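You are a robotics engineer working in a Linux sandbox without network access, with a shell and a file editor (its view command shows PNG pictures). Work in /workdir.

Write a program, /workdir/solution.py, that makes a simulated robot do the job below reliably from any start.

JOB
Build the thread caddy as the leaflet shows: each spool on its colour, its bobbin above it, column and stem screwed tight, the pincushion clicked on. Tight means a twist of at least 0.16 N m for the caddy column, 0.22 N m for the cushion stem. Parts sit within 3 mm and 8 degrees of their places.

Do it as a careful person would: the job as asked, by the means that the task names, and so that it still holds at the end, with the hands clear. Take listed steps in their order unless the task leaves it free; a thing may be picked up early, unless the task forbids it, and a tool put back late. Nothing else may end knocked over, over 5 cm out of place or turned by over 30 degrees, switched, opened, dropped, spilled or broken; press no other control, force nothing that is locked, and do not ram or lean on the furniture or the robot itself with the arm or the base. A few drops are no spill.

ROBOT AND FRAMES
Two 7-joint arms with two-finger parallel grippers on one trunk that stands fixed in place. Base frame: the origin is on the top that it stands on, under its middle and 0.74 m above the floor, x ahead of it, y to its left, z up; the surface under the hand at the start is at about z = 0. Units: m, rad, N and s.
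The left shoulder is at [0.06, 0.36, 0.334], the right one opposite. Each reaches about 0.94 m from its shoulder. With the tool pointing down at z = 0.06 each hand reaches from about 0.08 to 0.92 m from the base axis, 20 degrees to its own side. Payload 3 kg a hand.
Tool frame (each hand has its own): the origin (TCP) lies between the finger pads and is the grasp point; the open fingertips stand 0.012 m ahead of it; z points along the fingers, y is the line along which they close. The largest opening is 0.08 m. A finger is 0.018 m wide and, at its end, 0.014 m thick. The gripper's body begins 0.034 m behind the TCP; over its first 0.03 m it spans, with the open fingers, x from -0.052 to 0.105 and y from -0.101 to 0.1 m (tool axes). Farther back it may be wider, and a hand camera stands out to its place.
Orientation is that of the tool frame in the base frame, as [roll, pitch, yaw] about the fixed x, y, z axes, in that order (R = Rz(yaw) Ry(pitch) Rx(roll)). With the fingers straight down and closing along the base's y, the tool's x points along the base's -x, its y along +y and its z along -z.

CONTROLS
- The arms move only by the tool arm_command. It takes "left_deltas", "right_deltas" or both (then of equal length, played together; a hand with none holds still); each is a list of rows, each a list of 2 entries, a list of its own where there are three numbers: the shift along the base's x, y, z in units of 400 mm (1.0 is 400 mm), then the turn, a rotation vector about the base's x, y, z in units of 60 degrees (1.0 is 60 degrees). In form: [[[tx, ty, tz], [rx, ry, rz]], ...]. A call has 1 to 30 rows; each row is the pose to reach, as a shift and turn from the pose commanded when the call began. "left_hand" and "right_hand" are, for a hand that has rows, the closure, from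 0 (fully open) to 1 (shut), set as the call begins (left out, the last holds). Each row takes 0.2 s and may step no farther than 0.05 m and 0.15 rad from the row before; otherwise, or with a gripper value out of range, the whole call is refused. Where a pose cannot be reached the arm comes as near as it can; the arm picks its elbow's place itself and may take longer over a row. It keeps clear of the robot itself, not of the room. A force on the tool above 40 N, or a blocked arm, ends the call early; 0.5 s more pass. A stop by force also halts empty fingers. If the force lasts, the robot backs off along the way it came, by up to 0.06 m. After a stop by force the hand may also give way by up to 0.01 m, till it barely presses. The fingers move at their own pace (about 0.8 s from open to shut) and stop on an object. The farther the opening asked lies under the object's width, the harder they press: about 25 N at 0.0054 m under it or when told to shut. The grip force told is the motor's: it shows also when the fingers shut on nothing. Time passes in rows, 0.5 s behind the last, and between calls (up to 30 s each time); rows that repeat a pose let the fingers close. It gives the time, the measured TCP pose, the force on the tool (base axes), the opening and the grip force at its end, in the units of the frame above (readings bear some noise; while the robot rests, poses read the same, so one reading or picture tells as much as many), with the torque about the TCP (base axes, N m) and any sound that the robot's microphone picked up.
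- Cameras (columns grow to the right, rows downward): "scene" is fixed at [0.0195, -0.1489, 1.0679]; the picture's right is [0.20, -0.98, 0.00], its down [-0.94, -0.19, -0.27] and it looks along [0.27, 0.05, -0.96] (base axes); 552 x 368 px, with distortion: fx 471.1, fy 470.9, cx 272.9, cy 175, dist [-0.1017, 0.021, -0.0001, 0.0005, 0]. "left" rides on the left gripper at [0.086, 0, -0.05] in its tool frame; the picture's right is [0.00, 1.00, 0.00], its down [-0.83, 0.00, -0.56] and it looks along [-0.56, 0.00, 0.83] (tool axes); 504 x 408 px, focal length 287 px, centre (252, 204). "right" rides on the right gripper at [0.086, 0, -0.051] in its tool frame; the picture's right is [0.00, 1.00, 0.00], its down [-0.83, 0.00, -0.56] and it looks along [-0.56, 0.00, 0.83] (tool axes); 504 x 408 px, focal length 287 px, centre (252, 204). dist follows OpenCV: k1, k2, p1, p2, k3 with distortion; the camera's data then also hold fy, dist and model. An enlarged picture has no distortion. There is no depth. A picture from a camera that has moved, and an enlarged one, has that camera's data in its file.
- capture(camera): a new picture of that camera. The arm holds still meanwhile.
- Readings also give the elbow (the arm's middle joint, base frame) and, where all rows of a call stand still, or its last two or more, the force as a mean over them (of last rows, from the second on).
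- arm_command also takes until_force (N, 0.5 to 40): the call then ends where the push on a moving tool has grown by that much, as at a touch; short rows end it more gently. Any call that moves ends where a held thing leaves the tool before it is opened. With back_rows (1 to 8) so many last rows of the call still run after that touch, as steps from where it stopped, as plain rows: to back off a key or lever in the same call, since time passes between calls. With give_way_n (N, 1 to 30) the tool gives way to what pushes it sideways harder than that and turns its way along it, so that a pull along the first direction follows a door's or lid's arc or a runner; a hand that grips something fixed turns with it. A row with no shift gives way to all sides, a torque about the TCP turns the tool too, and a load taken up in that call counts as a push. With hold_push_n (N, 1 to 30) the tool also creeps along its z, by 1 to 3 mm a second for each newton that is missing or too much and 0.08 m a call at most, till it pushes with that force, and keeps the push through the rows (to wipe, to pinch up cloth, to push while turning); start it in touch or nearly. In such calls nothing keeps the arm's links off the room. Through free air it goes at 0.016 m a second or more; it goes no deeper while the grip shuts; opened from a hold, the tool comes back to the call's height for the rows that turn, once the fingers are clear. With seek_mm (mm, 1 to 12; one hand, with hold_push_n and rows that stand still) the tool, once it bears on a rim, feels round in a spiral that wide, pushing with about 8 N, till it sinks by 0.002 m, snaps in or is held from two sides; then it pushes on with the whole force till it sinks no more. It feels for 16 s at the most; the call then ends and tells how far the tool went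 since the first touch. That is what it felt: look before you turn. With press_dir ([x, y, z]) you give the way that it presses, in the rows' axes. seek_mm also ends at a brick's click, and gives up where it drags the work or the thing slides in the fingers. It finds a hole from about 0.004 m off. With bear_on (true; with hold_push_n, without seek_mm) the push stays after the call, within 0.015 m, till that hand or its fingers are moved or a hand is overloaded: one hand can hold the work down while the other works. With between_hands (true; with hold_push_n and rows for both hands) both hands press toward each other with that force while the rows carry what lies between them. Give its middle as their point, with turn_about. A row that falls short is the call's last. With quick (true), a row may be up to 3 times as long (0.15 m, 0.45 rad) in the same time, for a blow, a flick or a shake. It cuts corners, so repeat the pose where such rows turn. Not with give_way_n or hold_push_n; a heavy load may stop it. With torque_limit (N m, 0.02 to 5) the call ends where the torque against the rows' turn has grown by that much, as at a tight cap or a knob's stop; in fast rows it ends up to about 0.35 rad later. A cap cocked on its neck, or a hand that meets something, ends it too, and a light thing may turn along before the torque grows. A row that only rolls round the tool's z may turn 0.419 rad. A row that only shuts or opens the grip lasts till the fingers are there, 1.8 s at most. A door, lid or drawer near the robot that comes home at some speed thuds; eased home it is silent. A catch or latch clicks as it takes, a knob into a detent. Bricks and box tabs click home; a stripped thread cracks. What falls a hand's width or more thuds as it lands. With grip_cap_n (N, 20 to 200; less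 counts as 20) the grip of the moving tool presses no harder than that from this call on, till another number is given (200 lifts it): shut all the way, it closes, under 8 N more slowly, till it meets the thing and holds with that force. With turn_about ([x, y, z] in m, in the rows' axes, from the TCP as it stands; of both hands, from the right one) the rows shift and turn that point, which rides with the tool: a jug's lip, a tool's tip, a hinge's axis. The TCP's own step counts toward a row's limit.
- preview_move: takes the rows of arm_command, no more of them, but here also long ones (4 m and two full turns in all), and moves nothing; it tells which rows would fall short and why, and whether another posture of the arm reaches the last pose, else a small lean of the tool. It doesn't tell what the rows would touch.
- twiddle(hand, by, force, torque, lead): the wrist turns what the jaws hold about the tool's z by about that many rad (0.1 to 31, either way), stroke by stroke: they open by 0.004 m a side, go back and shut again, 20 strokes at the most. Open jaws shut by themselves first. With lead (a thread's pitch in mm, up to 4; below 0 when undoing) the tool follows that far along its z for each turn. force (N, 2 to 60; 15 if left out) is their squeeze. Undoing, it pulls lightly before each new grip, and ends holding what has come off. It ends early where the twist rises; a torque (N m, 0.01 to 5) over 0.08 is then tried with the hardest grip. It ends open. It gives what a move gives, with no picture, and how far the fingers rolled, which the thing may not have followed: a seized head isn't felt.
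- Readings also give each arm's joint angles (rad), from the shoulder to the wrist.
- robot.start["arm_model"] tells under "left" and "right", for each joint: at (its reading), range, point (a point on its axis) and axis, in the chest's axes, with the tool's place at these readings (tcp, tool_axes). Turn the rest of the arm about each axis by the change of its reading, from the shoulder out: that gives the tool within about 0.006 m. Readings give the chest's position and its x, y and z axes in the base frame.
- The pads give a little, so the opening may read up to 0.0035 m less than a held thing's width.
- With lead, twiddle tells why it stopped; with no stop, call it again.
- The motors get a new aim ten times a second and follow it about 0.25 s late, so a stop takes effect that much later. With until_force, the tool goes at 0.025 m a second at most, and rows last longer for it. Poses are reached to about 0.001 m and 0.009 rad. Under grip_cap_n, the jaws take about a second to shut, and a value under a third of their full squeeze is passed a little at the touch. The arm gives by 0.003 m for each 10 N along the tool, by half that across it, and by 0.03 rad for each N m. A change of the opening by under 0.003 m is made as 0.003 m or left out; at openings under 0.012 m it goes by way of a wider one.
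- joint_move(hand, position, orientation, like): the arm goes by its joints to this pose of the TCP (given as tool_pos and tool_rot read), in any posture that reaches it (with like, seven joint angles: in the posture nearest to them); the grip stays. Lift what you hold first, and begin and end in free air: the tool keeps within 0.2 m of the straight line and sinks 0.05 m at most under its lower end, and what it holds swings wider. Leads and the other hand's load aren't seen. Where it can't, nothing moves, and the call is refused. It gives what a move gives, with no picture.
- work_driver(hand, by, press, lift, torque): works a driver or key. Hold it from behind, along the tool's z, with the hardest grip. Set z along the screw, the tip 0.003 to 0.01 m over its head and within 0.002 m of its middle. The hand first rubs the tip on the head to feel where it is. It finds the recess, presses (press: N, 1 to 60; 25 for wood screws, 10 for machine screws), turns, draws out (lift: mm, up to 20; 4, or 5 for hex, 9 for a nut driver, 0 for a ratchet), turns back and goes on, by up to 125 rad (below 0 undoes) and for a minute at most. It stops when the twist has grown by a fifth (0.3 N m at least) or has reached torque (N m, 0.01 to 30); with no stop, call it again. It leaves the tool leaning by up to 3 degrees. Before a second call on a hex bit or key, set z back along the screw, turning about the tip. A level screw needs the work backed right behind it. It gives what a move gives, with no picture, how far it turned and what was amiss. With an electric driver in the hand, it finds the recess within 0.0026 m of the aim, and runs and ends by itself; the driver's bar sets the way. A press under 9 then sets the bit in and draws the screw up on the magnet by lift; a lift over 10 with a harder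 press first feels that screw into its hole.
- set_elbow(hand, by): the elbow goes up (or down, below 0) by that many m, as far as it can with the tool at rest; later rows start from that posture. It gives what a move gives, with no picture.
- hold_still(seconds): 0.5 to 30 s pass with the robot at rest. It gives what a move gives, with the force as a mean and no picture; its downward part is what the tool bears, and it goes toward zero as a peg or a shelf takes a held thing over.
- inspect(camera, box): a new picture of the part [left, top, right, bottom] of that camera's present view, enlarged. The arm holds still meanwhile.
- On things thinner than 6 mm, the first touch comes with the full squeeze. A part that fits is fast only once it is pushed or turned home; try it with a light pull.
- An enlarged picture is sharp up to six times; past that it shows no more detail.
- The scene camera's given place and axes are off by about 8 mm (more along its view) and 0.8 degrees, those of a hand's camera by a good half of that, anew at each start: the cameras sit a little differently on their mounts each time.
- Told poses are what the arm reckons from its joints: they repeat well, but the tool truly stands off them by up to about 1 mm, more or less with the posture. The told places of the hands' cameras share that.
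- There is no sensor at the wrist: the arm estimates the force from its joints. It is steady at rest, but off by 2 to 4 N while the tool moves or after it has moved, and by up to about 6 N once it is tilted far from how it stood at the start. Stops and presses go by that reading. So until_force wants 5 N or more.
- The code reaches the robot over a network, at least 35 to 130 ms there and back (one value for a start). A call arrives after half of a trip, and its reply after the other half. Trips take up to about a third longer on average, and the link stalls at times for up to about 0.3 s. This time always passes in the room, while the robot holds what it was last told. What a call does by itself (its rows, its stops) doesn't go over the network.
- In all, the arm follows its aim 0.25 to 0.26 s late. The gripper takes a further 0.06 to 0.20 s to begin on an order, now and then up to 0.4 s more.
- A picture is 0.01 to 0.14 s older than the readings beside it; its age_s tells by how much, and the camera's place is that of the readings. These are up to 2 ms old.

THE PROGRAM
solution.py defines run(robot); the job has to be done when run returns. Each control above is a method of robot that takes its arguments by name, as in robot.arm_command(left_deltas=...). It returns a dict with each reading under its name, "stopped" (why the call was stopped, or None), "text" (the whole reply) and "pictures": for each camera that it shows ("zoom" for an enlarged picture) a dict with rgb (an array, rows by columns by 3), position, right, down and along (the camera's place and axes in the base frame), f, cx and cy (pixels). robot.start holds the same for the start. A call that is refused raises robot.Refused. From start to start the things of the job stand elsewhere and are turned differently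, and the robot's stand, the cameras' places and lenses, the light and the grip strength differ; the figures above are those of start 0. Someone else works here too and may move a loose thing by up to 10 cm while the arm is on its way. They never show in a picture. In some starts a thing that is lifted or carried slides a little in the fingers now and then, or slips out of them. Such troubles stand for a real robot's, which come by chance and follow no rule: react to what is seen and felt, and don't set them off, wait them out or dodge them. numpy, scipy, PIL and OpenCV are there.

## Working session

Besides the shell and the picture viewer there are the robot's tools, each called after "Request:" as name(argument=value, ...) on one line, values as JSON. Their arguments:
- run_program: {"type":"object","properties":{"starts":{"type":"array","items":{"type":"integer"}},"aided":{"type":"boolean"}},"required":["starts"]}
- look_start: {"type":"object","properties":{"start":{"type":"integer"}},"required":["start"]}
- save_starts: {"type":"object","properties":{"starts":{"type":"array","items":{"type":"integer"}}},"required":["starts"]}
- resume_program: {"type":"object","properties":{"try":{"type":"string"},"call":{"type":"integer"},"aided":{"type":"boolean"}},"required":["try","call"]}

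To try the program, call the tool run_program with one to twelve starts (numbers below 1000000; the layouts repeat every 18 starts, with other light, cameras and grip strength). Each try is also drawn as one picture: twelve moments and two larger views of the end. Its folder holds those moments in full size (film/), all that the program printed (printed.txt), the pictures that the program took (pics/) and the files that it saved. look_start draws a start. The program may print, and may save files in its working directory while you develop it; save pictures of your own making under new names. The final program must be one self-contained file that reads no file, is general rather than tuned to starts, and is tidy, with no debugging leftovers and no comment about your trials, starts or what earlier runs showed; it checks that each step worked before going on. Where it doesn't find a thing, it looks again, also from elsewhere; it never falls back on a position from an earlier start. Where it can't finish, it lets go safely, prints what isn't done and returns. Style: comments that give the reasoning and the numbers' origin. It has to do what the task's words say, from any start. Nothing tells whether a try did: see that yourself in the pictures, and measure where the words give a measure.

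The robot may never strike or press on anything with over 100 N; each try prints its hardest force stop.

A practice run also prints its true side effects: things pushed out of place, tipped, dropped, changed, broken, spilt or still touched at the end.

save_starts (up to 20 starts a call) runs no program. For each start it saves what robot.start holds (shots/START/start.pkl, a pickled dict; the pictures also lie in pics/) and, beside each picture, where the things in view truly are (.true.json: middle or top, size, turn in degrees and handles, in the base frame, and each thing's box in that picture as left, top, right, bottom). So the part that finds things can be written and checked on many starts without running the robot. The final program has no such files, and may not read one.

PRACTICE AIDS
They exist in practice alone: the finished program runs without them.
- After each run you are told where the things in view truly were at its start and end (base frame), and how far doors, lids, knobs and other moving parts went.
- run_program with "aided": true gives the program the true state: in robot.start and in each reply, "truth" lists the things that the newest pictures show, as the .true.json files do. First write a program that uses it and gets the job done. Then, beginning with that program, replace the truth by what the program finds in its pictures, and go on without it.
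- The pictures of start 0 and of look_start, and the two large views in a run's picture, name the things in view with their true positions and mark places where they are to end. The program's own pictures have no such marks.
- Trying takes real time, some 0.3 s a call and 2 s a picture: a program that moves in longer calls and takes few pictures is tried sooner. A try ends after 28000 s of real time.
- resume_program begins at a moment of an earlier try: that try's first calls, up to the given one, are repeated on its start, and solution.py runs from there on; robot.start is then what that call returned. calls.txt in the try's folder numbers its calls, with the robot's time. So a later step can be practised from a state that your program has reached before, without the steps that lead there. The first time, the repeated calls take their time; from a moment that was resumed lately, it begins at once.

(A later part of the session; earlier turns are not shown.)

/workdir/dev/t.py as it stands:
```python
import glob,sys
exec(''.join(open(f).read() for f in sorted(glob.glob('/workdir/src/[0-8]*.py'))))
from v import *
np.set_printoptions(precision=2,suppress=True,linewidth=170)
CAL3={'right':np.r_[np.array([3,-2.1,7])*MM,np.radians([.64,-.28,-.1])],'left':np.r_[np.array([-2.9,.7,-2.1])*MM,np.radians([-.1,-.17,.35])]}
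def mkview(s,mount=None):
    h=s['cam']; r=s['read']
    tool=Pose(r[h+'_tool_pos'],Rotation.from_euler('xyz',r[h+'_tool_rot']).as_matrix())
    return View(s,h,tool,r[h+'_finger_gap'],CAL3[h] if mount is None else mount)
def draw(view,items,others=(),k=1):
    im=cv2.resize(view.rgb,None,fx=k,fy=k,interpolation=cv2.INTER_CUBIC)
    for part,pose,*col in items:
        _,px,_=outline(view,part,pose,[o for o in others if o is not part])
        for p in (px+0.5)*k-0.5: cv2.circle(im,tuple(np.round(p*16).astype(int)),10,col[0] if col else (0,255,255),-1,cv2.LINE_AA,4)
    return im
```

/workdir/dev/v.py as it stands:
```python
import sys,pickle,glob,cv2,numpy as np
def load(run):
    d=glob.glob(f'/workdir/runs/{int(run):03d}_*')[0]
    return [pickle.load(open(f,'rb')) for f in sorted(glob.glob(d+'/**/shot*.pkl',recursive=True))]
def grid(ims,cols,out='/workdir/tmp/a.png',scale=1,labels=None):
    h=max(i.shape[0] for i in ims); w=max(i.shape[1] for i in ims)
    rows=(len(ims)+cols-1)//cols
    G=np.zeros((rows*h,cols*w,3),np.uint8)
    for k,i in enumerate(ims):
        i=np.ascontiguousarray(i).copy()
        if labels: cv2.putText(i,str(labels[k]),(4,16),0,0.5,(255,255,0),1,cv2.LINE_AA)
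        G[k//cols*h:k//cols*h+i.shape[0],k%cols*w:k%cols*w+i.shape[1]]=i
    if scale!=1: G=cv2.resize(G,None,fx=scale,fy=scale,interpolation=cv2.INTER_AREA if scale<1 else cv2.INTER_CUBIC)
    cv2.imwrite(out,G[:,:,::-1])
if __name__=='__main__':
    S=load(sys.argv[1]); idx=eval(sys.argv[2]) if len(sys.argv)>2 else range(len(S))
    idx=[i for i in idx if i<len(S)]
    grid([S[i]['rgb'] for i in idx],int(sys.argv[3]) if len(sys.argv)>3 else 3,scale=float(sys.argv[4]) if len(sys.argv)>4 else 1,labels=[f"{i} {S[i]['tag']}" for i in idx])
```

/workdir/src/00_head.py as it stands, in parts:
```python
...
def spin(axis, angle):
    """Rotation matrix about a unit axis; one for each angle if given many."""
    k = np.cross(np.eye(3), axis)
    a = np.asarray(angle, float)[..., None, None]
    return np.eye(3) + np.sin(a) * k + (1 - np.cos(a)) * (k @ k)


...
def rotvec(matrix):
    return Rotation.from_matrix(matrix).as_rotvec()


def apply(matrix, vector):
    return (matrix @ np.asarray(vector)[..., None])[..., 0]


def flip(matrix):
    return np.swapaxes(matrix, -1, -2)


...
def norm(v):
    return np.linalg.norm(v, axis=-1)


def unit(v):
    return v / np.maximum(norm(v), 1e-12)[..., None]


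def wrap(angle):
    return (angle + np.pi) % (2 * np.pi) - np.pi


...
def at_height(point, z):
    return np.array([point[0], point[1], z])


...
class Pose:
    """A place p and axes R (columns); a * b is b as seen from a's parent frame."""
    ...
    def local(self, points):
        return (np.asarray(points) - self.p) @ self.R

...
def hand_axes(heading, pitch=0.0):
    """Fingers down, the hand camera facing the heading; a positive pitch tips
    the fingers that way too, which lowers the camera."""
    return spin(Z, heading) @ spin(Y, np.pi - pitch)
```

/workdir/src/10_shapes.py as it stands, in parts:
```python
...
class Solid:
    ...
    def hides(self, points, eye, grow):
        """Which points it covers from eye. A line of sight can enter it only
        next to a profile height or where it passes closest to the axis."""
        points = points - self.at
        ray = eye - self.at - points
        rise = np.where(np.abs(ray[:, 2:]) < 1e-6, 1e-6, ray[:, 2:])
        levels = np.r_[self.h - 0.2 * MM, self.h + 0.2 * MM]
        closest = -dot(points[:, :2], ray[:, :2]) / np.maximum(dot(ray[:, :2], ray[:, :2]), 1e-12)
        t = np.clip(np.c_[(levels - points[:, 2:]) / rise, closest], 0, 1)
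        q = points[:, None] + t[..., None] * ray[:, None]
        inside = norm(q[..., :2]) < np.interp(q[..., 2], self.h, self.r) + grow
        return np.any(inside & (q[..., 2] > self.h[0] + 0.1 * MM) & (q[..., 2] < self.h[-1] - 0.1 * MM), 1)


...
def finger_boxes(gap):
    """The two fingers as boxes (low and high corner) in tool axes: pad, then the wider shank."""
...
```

View /workdir/tmp/a.png

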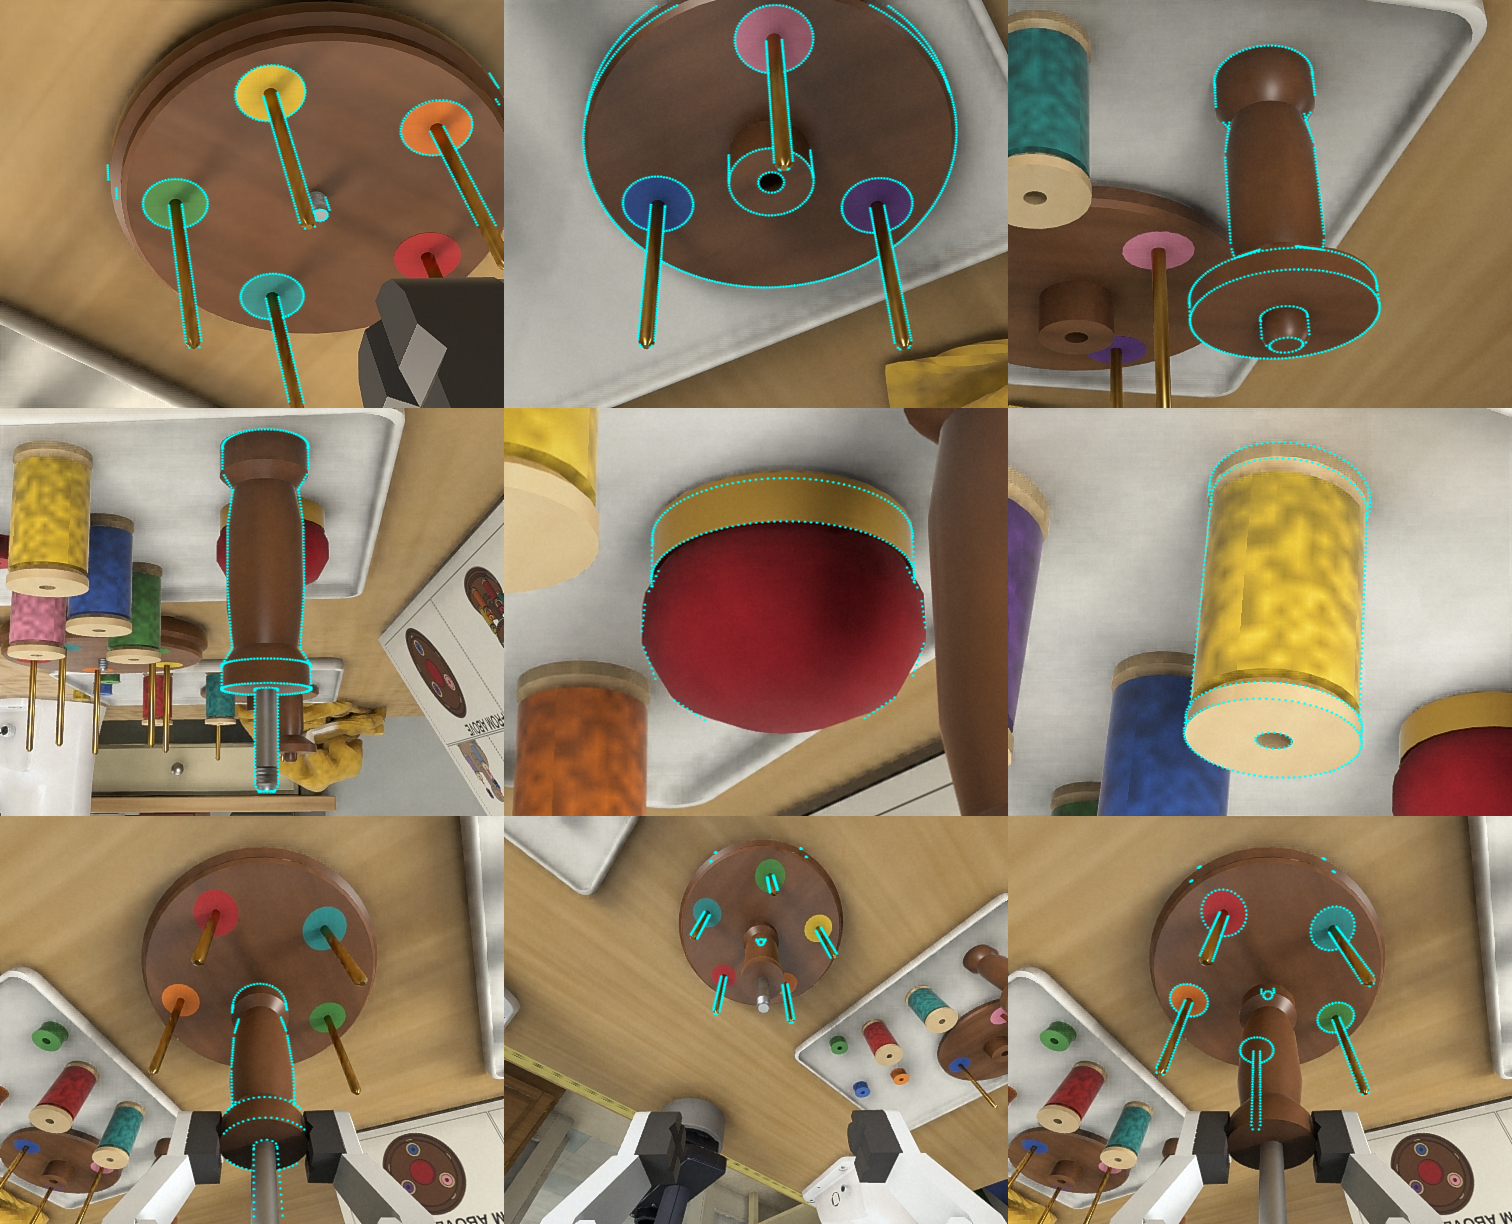

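```bash
cd /workdir/src; python3 - <<'EOF'
s=open('10_shapes.py').read()
s=s.replace("""closest], 0, 1)""","""closest], 0.002, 1)""")
open('10_shapes.py','w').write(s)
EOF
cat > 40_chain.py <<'EOF'
# ---------------------------------------------------------------- the arms' shape and reach

def angle_about(axis, a, b):
    return np.arctan2(dot(np.cross(a, b), axis), dot(a, b) - dot(a, axis) * dot(b, axis))


def two_turns(k1, k2, a, b, branch):
    """Angles for which spin(k1) spin(k2) a = b (Paden and Kahan's second problem)."""
    c, n = k1 @ k2, np.cross(k1, k2)
    u = (dot(b, k1) - c * dot(a, k2)) / (1 - c * c)
    v = (dot(a, k2) - c * dot(b, k1)) / (1 - c * c)
    w = branch * np.sqrt((dot(a, a) - u * u - v * v - 2 * u * v * c) / (n @ n))
    between = u[..., None] * k1 + v[..., None] * k2 + w[..., None] * n
    return angle_about(k1, between, b), angle_about(k2, a, between)


class Chain:
    """An arm's kinematics, from the joint axes that robot.start tells."""

    def __init__(self, start, hand):
        model, chest = start["arm_model"][hand], np.array(start["chest position"])
        self.at = np.array(model["at"])
        self.low, self.high = np.array(model["range"]).T
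        self.points, self.axes = np.array(model["point"]) + chest, unit(np.array(model["axis"]))
        self.tool = Pose(model["tcp"] + chest, Rotation.from_matrix(np.array(model["tool_axes"]).T).as_matrix())
        self.shoulder = self.points[1]

    def forward(self, q):
        """TCP, tool axes and joint points for one posture or many."""
        R, t, joints = np.eye(3), np.zeros(q.shape[:-1] + (3,)), []
        for i in range(7):
            joints.append(apply(R, self.points[i]) + t)
            R = R @ spin(self.axes[i], q[..., i] - self.at[i])
            t = joints[-1] - apply(R, self.points[i])
        return apply(R, self.tool.p) + t, R @ self.tool.R, np.stack(joints, -2)

    def pose(self, q):
        return Pose(*self.forward(q)[:2])

    def postures(self, pose):
        """All postures for a tool pose. Once the last joint is chosen, the wrist's
        place fixes the elbow angle and the other joints follow in closed form."""
        last, wrist_branch, shoulder_branch = (
            g.ravel() for g in np.meshgrid(np.linspace(self.low[6], self.high[6], 200), [1, -1], [1, -1]))
        S, E, W, F = self.points[[1, 3, 5, 6]]
        k = self.axes
        R7 = pose.R @ self.tool.R.T
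        R6 = R7 @ spin(k[6], self.at[6] - last)
        wrist = pose.p + R7 @ (F - self.tool.p) + apply(R6, W - F)
        a, b = S - E, W - E
        bend = angle_about(k[3], a, b)
        with np.errstate(invalid="ignore"):
            d4 = np.sign(bend) * np.arccos((a @ a + b @ b - norm(wrist - S) ** 2) / (2 * norm(a) * norm(b))) - bend
            R4 = spin(k[3], d4)
            d5, d6 = two_turns(k[4], k[5], apply(flip(R6), S - wrist), apply(flip(R4), a) - b, wrist_branch)
            R3 = R6 @ flip(R4 @ spin(k[4], d5) @ spin(k[5], d6))
            d1, d2 = two_turns(k[0], k[1], k[2], apply(R3, k[2]), shoulder_branch)
            d3 = angle_about(k[2], k[3], apply(flip(spin(k[0], d1) @ spin(k[1], d2)) @ R3, k[3]))
        middle = (self.low + self.high) / 2
        q = middle + wrap(np.c_[d1, d2, d3, d4, d5, d6, last - self.at[6]] + self.at - middle)
        return q[self.slack(q) > 0.06]

    def slack(self, q):
        return np.minimum(q - self.low, self.high - q).min(-1)

    def strain(self, q):
        """0 for a relaxed posture: elbow up, wrist not rolled over, joints off their stops."""
        near_stop = np.clip(0.3 - np.minimum(q - self.low, self.high - q), 0, None)
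        return 0.5 * q[..., 2] ** 2 + 0.2 * q[..., 4] ** 2 + 40 * (near_stop ** 2).sum(-1)

    def follow(self, q, pose):
        """The posture that a straight move from q to the pose ends in, by least
        joint motion as the arm moves itself; None if a joint nears its stop."""
        for _ in range(40):
            tcp, R, joints = self.forward(q)
            error = np.r_[pose.p - tcp, 0.3 * rotvec(pose.R @ R.T)]
            if norm(error) < 0.3 * MM:
                return q
            axes, turned = [], np.eye(3)
            for i in range(7):
                axes.append(turned @ self.axes[i])
                turned = turned @ spin(self.axes[i], q[i] - self.at[i])
            J = np.c_[np.cross(axes, tcp - joints), 0.3 * np.array(axes)].T
            step = J.T @ np.linalg.solve(J @ J.T + 1e-5 * np.eye(6), error)
            q = q + step / max(1.0, np.abs(step).max() / 0.12)
            if self.slack(q) < 0.05:
                return None
        return None

    def balls(self, q):
        """Upper arm, forearm and wrist as a row of balls (x, y, z, radius)."""
        _, R, joints = self.forward(q)
        S, knuckle, E, W, F = joints[[1, 2, 3, 5, 6]]
        limbs = ((S, knuckle, 0.07, 5), (E, W, 0.07, 7), (W, F - 0.11 * R[:, 2], 0.06, 2),
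                 (F - 0.06 * R[:, 2], F, 0.05, 1))
        return np.vstack([np.c_[np.linspace(a, b, n), np.full(n, r)] for a, b, r, n in limbs])

    def pedestal(self):
        """The fixed part under the shoulder, as balls."""
        return np.array([[*at_height(self.shoulder, z), 0.075] for z in np.arange(0.02, 0.34, 0.03)])


# The hand in tool axes, measured in side views: palm, the box on its back,
# the camera, the camera's bar and the wrist's flange with its handle.
HAND_BOXES = np.array([[(-0.020, -0.101, -0.105), (0.020, 0.101, -0.034)],
                       [(-0.052, -0.016, -0.085), (-0.020, 0.016, -0.045)],
                       [(0.072, -0.020, -0.085), (0.108, 0.020, -0.050)],
                       [(0.020, -0.008, -0.100), (0.080, 0.008, -0.064)],
                       [(-0.070, -0.105, -0.160), (0.070, 0.105, -0.105)]])
CORNERS = np.array(list(itertools.product((0, 1), repeat=3)))


def hand_boxes(gap):
    return np.vstack([HAND_BOXES, finger_boxes(gap)])


def clearance(tool, boxes, balls, floor=0.0):
    """Least distance (up to 5 cm) from boxes in tool axes to the balls and the floor."""
    lowest = (tool.p[2] + np.where(CORNERS, boxes[:, 1:], boxes[:, :1]) @ tool.R[2]).min() - floor
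    centres = tool.local(balls[:, :3])
    margin = balls[:, 3:] + 0.05
    near = np.all((centres > boxes[:, 0].min(0) - margin) & (centres < boxes[:, 1].max(0) + margin), 1)
    outside = np.maximum(boxes[:, 0] - centres[near, None], centres[near, None] - boxes[:, 1])
    distance = norm(np.maximum(outside, 0)) + np.minimum(outside.max(-1), 0) - balls[near, 3:]
    return min(0.05, lowest, distance.min(initial=1))


def gap_between(a, b):
    """Least distance between two sets of balls."""
    return (norm(a[:, None, :3] - b[:, :3]) - a[:, 3:] - b[:, 3]).min(initial=1)


EOF
cd ../dev; cat > e6.py <<'EOF'
import pickle
def run(robot):
    last=[robot.start]; n=[0]
    K={h:Chain(robot.start,h) for h in HANDS}
    def snap(h,box=None,tag=''):
        r=robot.capture(camera=h) if box is None else robot.inspect(camera=h,box=box)
        d=dict(r['pictures']['zoom' if box else h]); d.update(tag=tag,cam=h,read={k:v for k,v in last[0].items() if k not in('pictures','text','arm_model','truth')},truth=r.get('truth'))
        pickle.dump(d,open('shot%03d.pkl'%n[0],'wb')); n[0]+=1
    def goq(h,q):
        P=K[h].pose(np.array(q,float))
        last[0]=robot.joint_move(hand=h,position=P.p.tolist(),orientation=Rotation.from_matrix(P.R).as_euler('xyz').tolist(),like=list(map(float,q)))
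        e=np.abs(np.array(last[0][h+'_joint angles'])-q).max()
        if e>0.15 or last[0]['stopped']: print('DEV',h,np.round(q,2),last[0][h+'_joint angles'],last[0]['stopped'])
    def go(h,p,heading,pitch):
        q=K[h].postures(Pose(p,hand_axes(heading,pitch))); goq(h,q[np.argmin(K[h].strain(q))])
    rows=lambda h:[[[0,0,(0.40-last[0][h+'_tool_pos'][2])/0.4*(i+1)/4],[0,0,0]] for i in range(4)]
    last[0]=robot.arm_command(left_deltas=rows('left'),right_deltas=rows('right'))
    park=[-1.2,-0.3,0,2.2,0,1.24,-0.8]
    goq('right',park)
    quads=[[0,0,264,214],[240,0,504,214],[0,150,264,364],[240,150,504,364]]
    for h,st in (('left',[((0.40,0.45,0.36),0,-0.45),((0.40,0.12,0.36),0,-0.45),((0.42,0.0,0.37),np.pi,-0.15),((0.42,0.4,0.37),np.pi,-0.15)]),
                 ('right',[((0.40,-0.30,0.36),0,-0.45),((0.40,0.0,0.36),0,-0.45),((0.42,0.2,0.37),np.pi,-0.15),((0.42,-0.25,0.37),np.pi,-0.15)])):
        for p,hd,pt in st:
            go(h,p,hd,pt); snap(h,tag='full')
            for b in quads: snap(h,b,'quad')
        goq(h,park)
EOF
cat > mk.sh <<'EOF'
#!/bin/bash
cat /workdir/src/[0-8]*.py "$@" > /workdir/solution.py
EOF
chmod +x mk.sh; ./mk.sh e6.py
```

```text
(no output)
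```

Request:
run_program(starts=[0,7], aided=true)

```text
start 0: the program ran to its end; ended at 40 s after 52 calls; force stops 0; side effects: none; picture: runs/009_start0/film.png
truly, at the start (base frame, m): caddy tier middle [0.383, -0.416, 0.043], turned -85.0 degrees; silk spool middle [0.283, -0.304, 0.029], turned -85.0 degrees; silk bobbin middle [0.179, 0.096, 0.01], turned -173.0 degrees; silk spool middle [0.369, 0.035, 0.029], turned -91.0 degrees; silk bobbin middle [0.281, -0.356, 0.01], turned 88.0 degrees; silk spool middle [0.296, 0.189, 0.029], turned -91.0 degrees; silk spool middle [0.294, 0.033, 0.029], turned -91.0 degrees; silk bobbin middle [0.234, -0.372, 0.01], turned 5.0 degrees; silk spool middle [0.343, -0.297, 0.029], turned -85.0 degrees; silk bobbin middle [0.196, 0.194, 0.01], turned -91.0 degrees; silk spool middle [0.295, 0.111, 0.029], turned -91.0 degrees; silk bobbin middle [0.292, -0.413, 0.01], turned 23.0 degrees; silk spool middle [0.25, 0.184, 0.029], turned -117.0 degrees; silk bobbin middle [0.194, 0.032, 0.01], turned -91.0 degrees; silk spool middle [0.247, 0.085, 0.029], turned -75.0 degrees; silk bobbin middle [0.19, 0.14, 0.01], turned -91.0 degrees
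truly, at the end (base frame, m): caddy tier middle [0.383, -0.416, 0.043], turned -85.0 degrees; silk spool middle [0.283, -0.304, 0.029], turned -85.0 degrees; silk bobbin middle [0.179, 0.096, 0.01], turned -173.0 degrees; silk spool middle [0.369, 0.035, 0.029], turned -91.0 degrees; silk bobbin middle [0.281, -0.356, 0.01], turned 88.0 degrees; silk spool middle [0.296, 0.189, 0.029], turned -91.0 degrees; silk bobbin middle [0.101, -0.47, 0.006], turned -116.0 degrees; silk spool middle [0.294, 0.033, 0.029], turned -91.0 degrees; silk bobbin middle [0.234, -0.372, 0.01], turned 5.0 degrees; silk spool middle [0.343, -0.297, 0.029], turned -85.0 degrees; silk bobbin middle [0.196, 0.194, 0.01], turned -91.0 degrees; silk spool middle [0.295, 0.111, 0.029], turned -91.0 degrees; silk bobbin middle [0.292, -0.413, 0.01], turned 23.0 degrees; silk spool middle [0.25, 0.184, 0.029], turned -117.0 degrees; silk bobbin middle [0.194, 0.032, 0.01], turned -91.0 degrees; silk spool middle [0.247, 0.085, 0.029], turned -75.0 degrees

start 7: the program ran to its end; ended at 41 s after 52 calls; force stops 0; side effects: none; picture: runs/009_start7/film.png
truly, at the start (base frame, m): caddy tier middle [0.365, -0.035, 0.043], turned -86.0 degrees; silk spool middle [0.268, 0.079, 0.029], turned -86.0 degrees; silk bobbin middle [0.179, 0.487, 0.01], turned -91.0 degrees; silk spool middle [0.352, 0.434, 0.029], turned -91.0 degrees; silk bobbin middle [0.231, 0.021, 0.01], turned -168.0 degrees; silk spool middle [0.281, 0.588, 0.029], turned -91.0 degrees; silk bobbin middle [0.082, -0.096, 0.006], turned -34.0 degrees; silk spool middle [0.277, 0.432, 0.029], turned -91.0 degrees; silk bobbin middle [0.199, 0.081, 0.01], turned -35.0 degrees; silk spool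 middle [0.328, 0.085, 0.029], turned -86.0 degrees; silk bobbin middle [0.176, 0.587, 0.01], turned -38.0 degrees; silk spool middle [0.279, 0.51, 0.029], turned -91.0 degrees; silk bobbin middle [0.268, -0.021, 0.01], turned 153.0 degrees; silk spool middle [0.228, 0.561, 0.029], turned -91.0 degrees; silk bobbin middle [0.177, 0.432, 0.01], turned -91.0 degrees; silk spool middle [0.226, 0.466, 0.029], turned -91.0 degrees
truly, at the end (base frame, m): caddy tier middle [0.365, -0.035, 0.043], turned -86.0 degrees; silk spool middle [0.268, 0.079, 0.029], turned -86.0 degrees; silk bobbin middle [0.179, 0.487, 0.01], turned -91.0 degrees; silk spool middle [0.352, 0.434, 0.029], turned -91.0 degrees; silk bobbin middle [0.231, 0.021, 0.01], turned -168.0 degrees; silk spool middle [0.281, 0.588, 0.029], turned -91.0 degrees; silk bobbin middle [0.082, -0.096, 0.006], turned -34.0 degrees; silk spool middle [0.277, 0.432, 0.029], turned -91.0 degrees; silk bobbin middle [0.199, 0.081, 0.01], turned -35.0 degrees; silk spool middle [0.328, 0.085, 0.029], turned -86.0 degrees; silk bobbin middle [0.176, 0.587, 0.01], turned -38.0 degrees; silk spool middle [0.279, 0.51, 0.029], turned -91.0 degrees; silk bobbin middle [0.268, -0.021, 0.01], turned 153.0 degrees; silk spool middle [0.228, 0.561, 0.029], turned -91.0 degrees; silk bobbin middle [0.177, 0.432, 0.01], turned -91.0 degrees; silk spool middle [0.226, 0.466, 0.029], turned -91.0 degrees
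```

```bash
cd /workdir/dev; ls ../runs; python3 -c "
from v import *
S=load(9)+load(10)
idx=[i for i,s in enumerate(S) if s['tag']=='full']
grid([S[i]['rgb'] for i in idx],4,labels=idx,scale=0.8)
"
```

```text
002_start3
003_start3
004_start3
005_start3
006_start3
007_start3
008_start3
009_start0
009_start7Traceback (most recent call last):
  File "<string>", line 3, in <module>
    S=load(9)+load(10)
              ~~~~^^^^
  File "/workdir/dev/v.py", line 3, in load
    d=glob.glob(f'/workdir/runs/{int(run):03d}_*')[0]
      ~~~~~~~~~~~~~~~~~~~~~~~~~~~~~~~~~~~~~~~~~~~~^^^
IndexError: list index out of range
```

View /workdir/tmp/a.png

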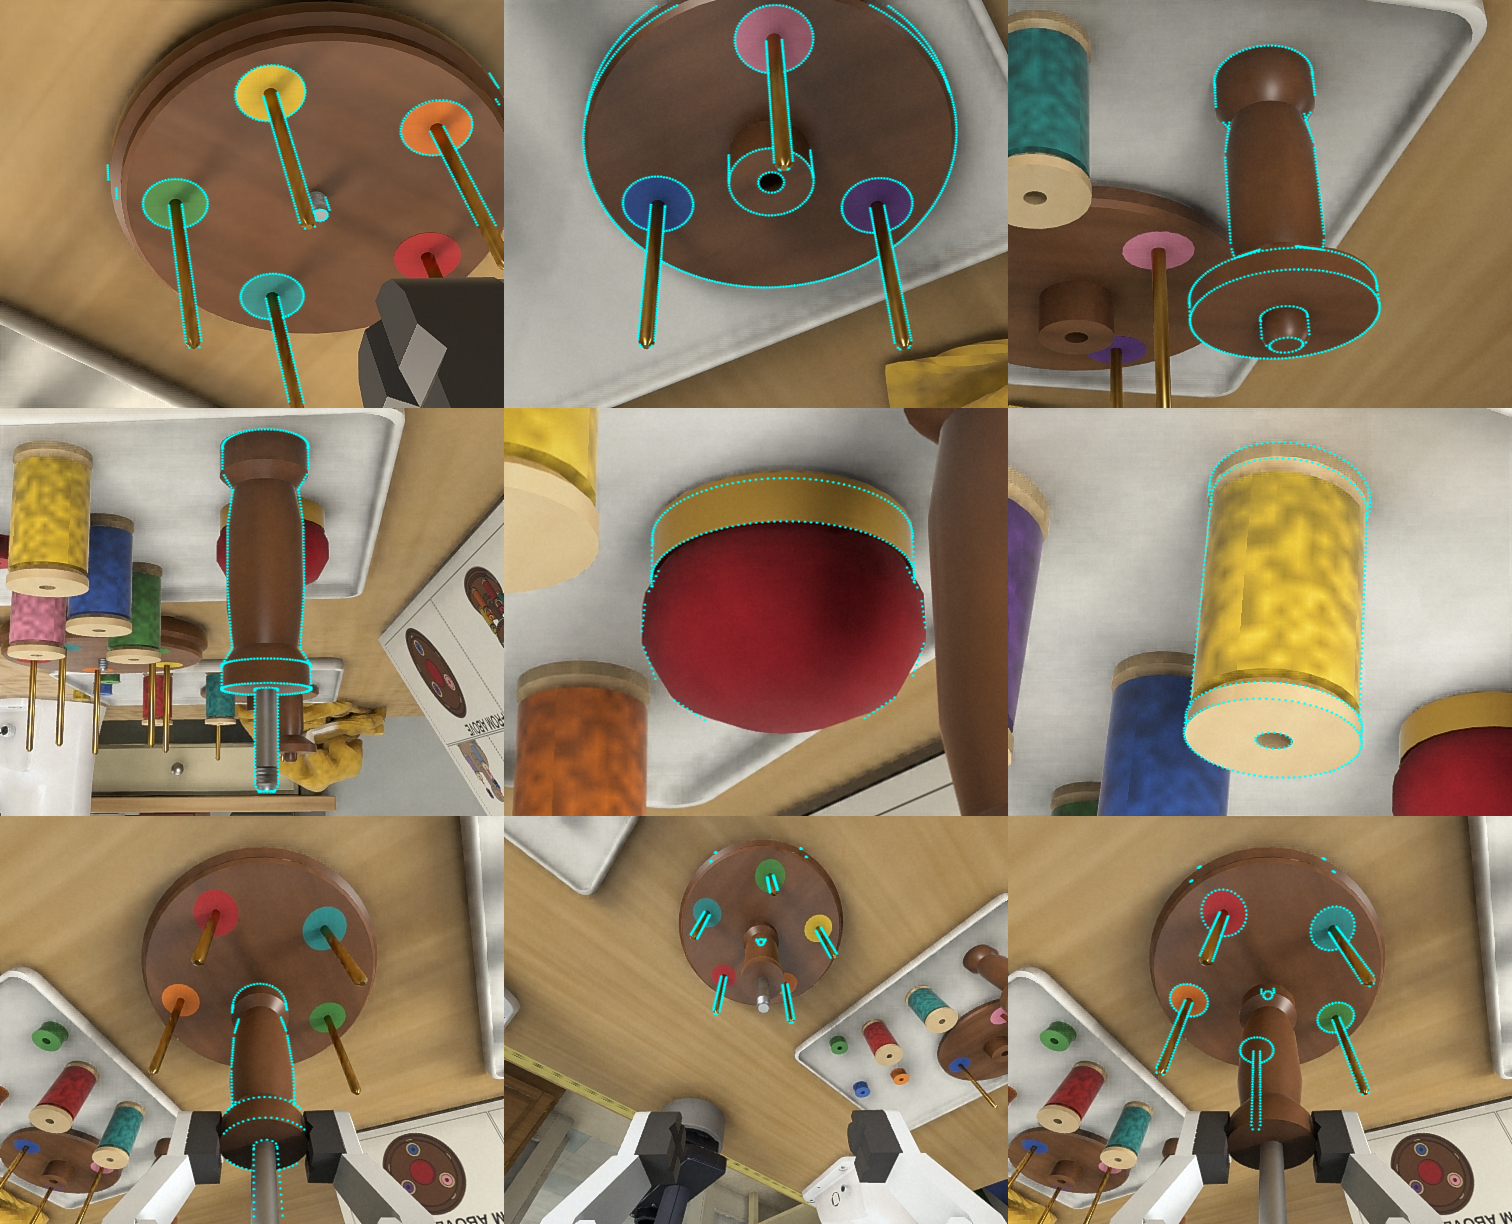

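```bash
cd /workdir/dev
sed -i "s|def load(run):|def load(run,start='*'):|; s|{int(run):03d}_\*')|{int(run):03d}_start{start}')|" v.py; python3 -c "
from v import *
S=load(9,0)+load(9,7)
idx=[i for i,s in enumerate(S) if s['tag']=='full']
grid([S[i]['rgb'] for i in idx],4,labels=idx,scale=0.8)
"; cat ../runs/009_start*/printed.txt
```

```text
(no output)
```

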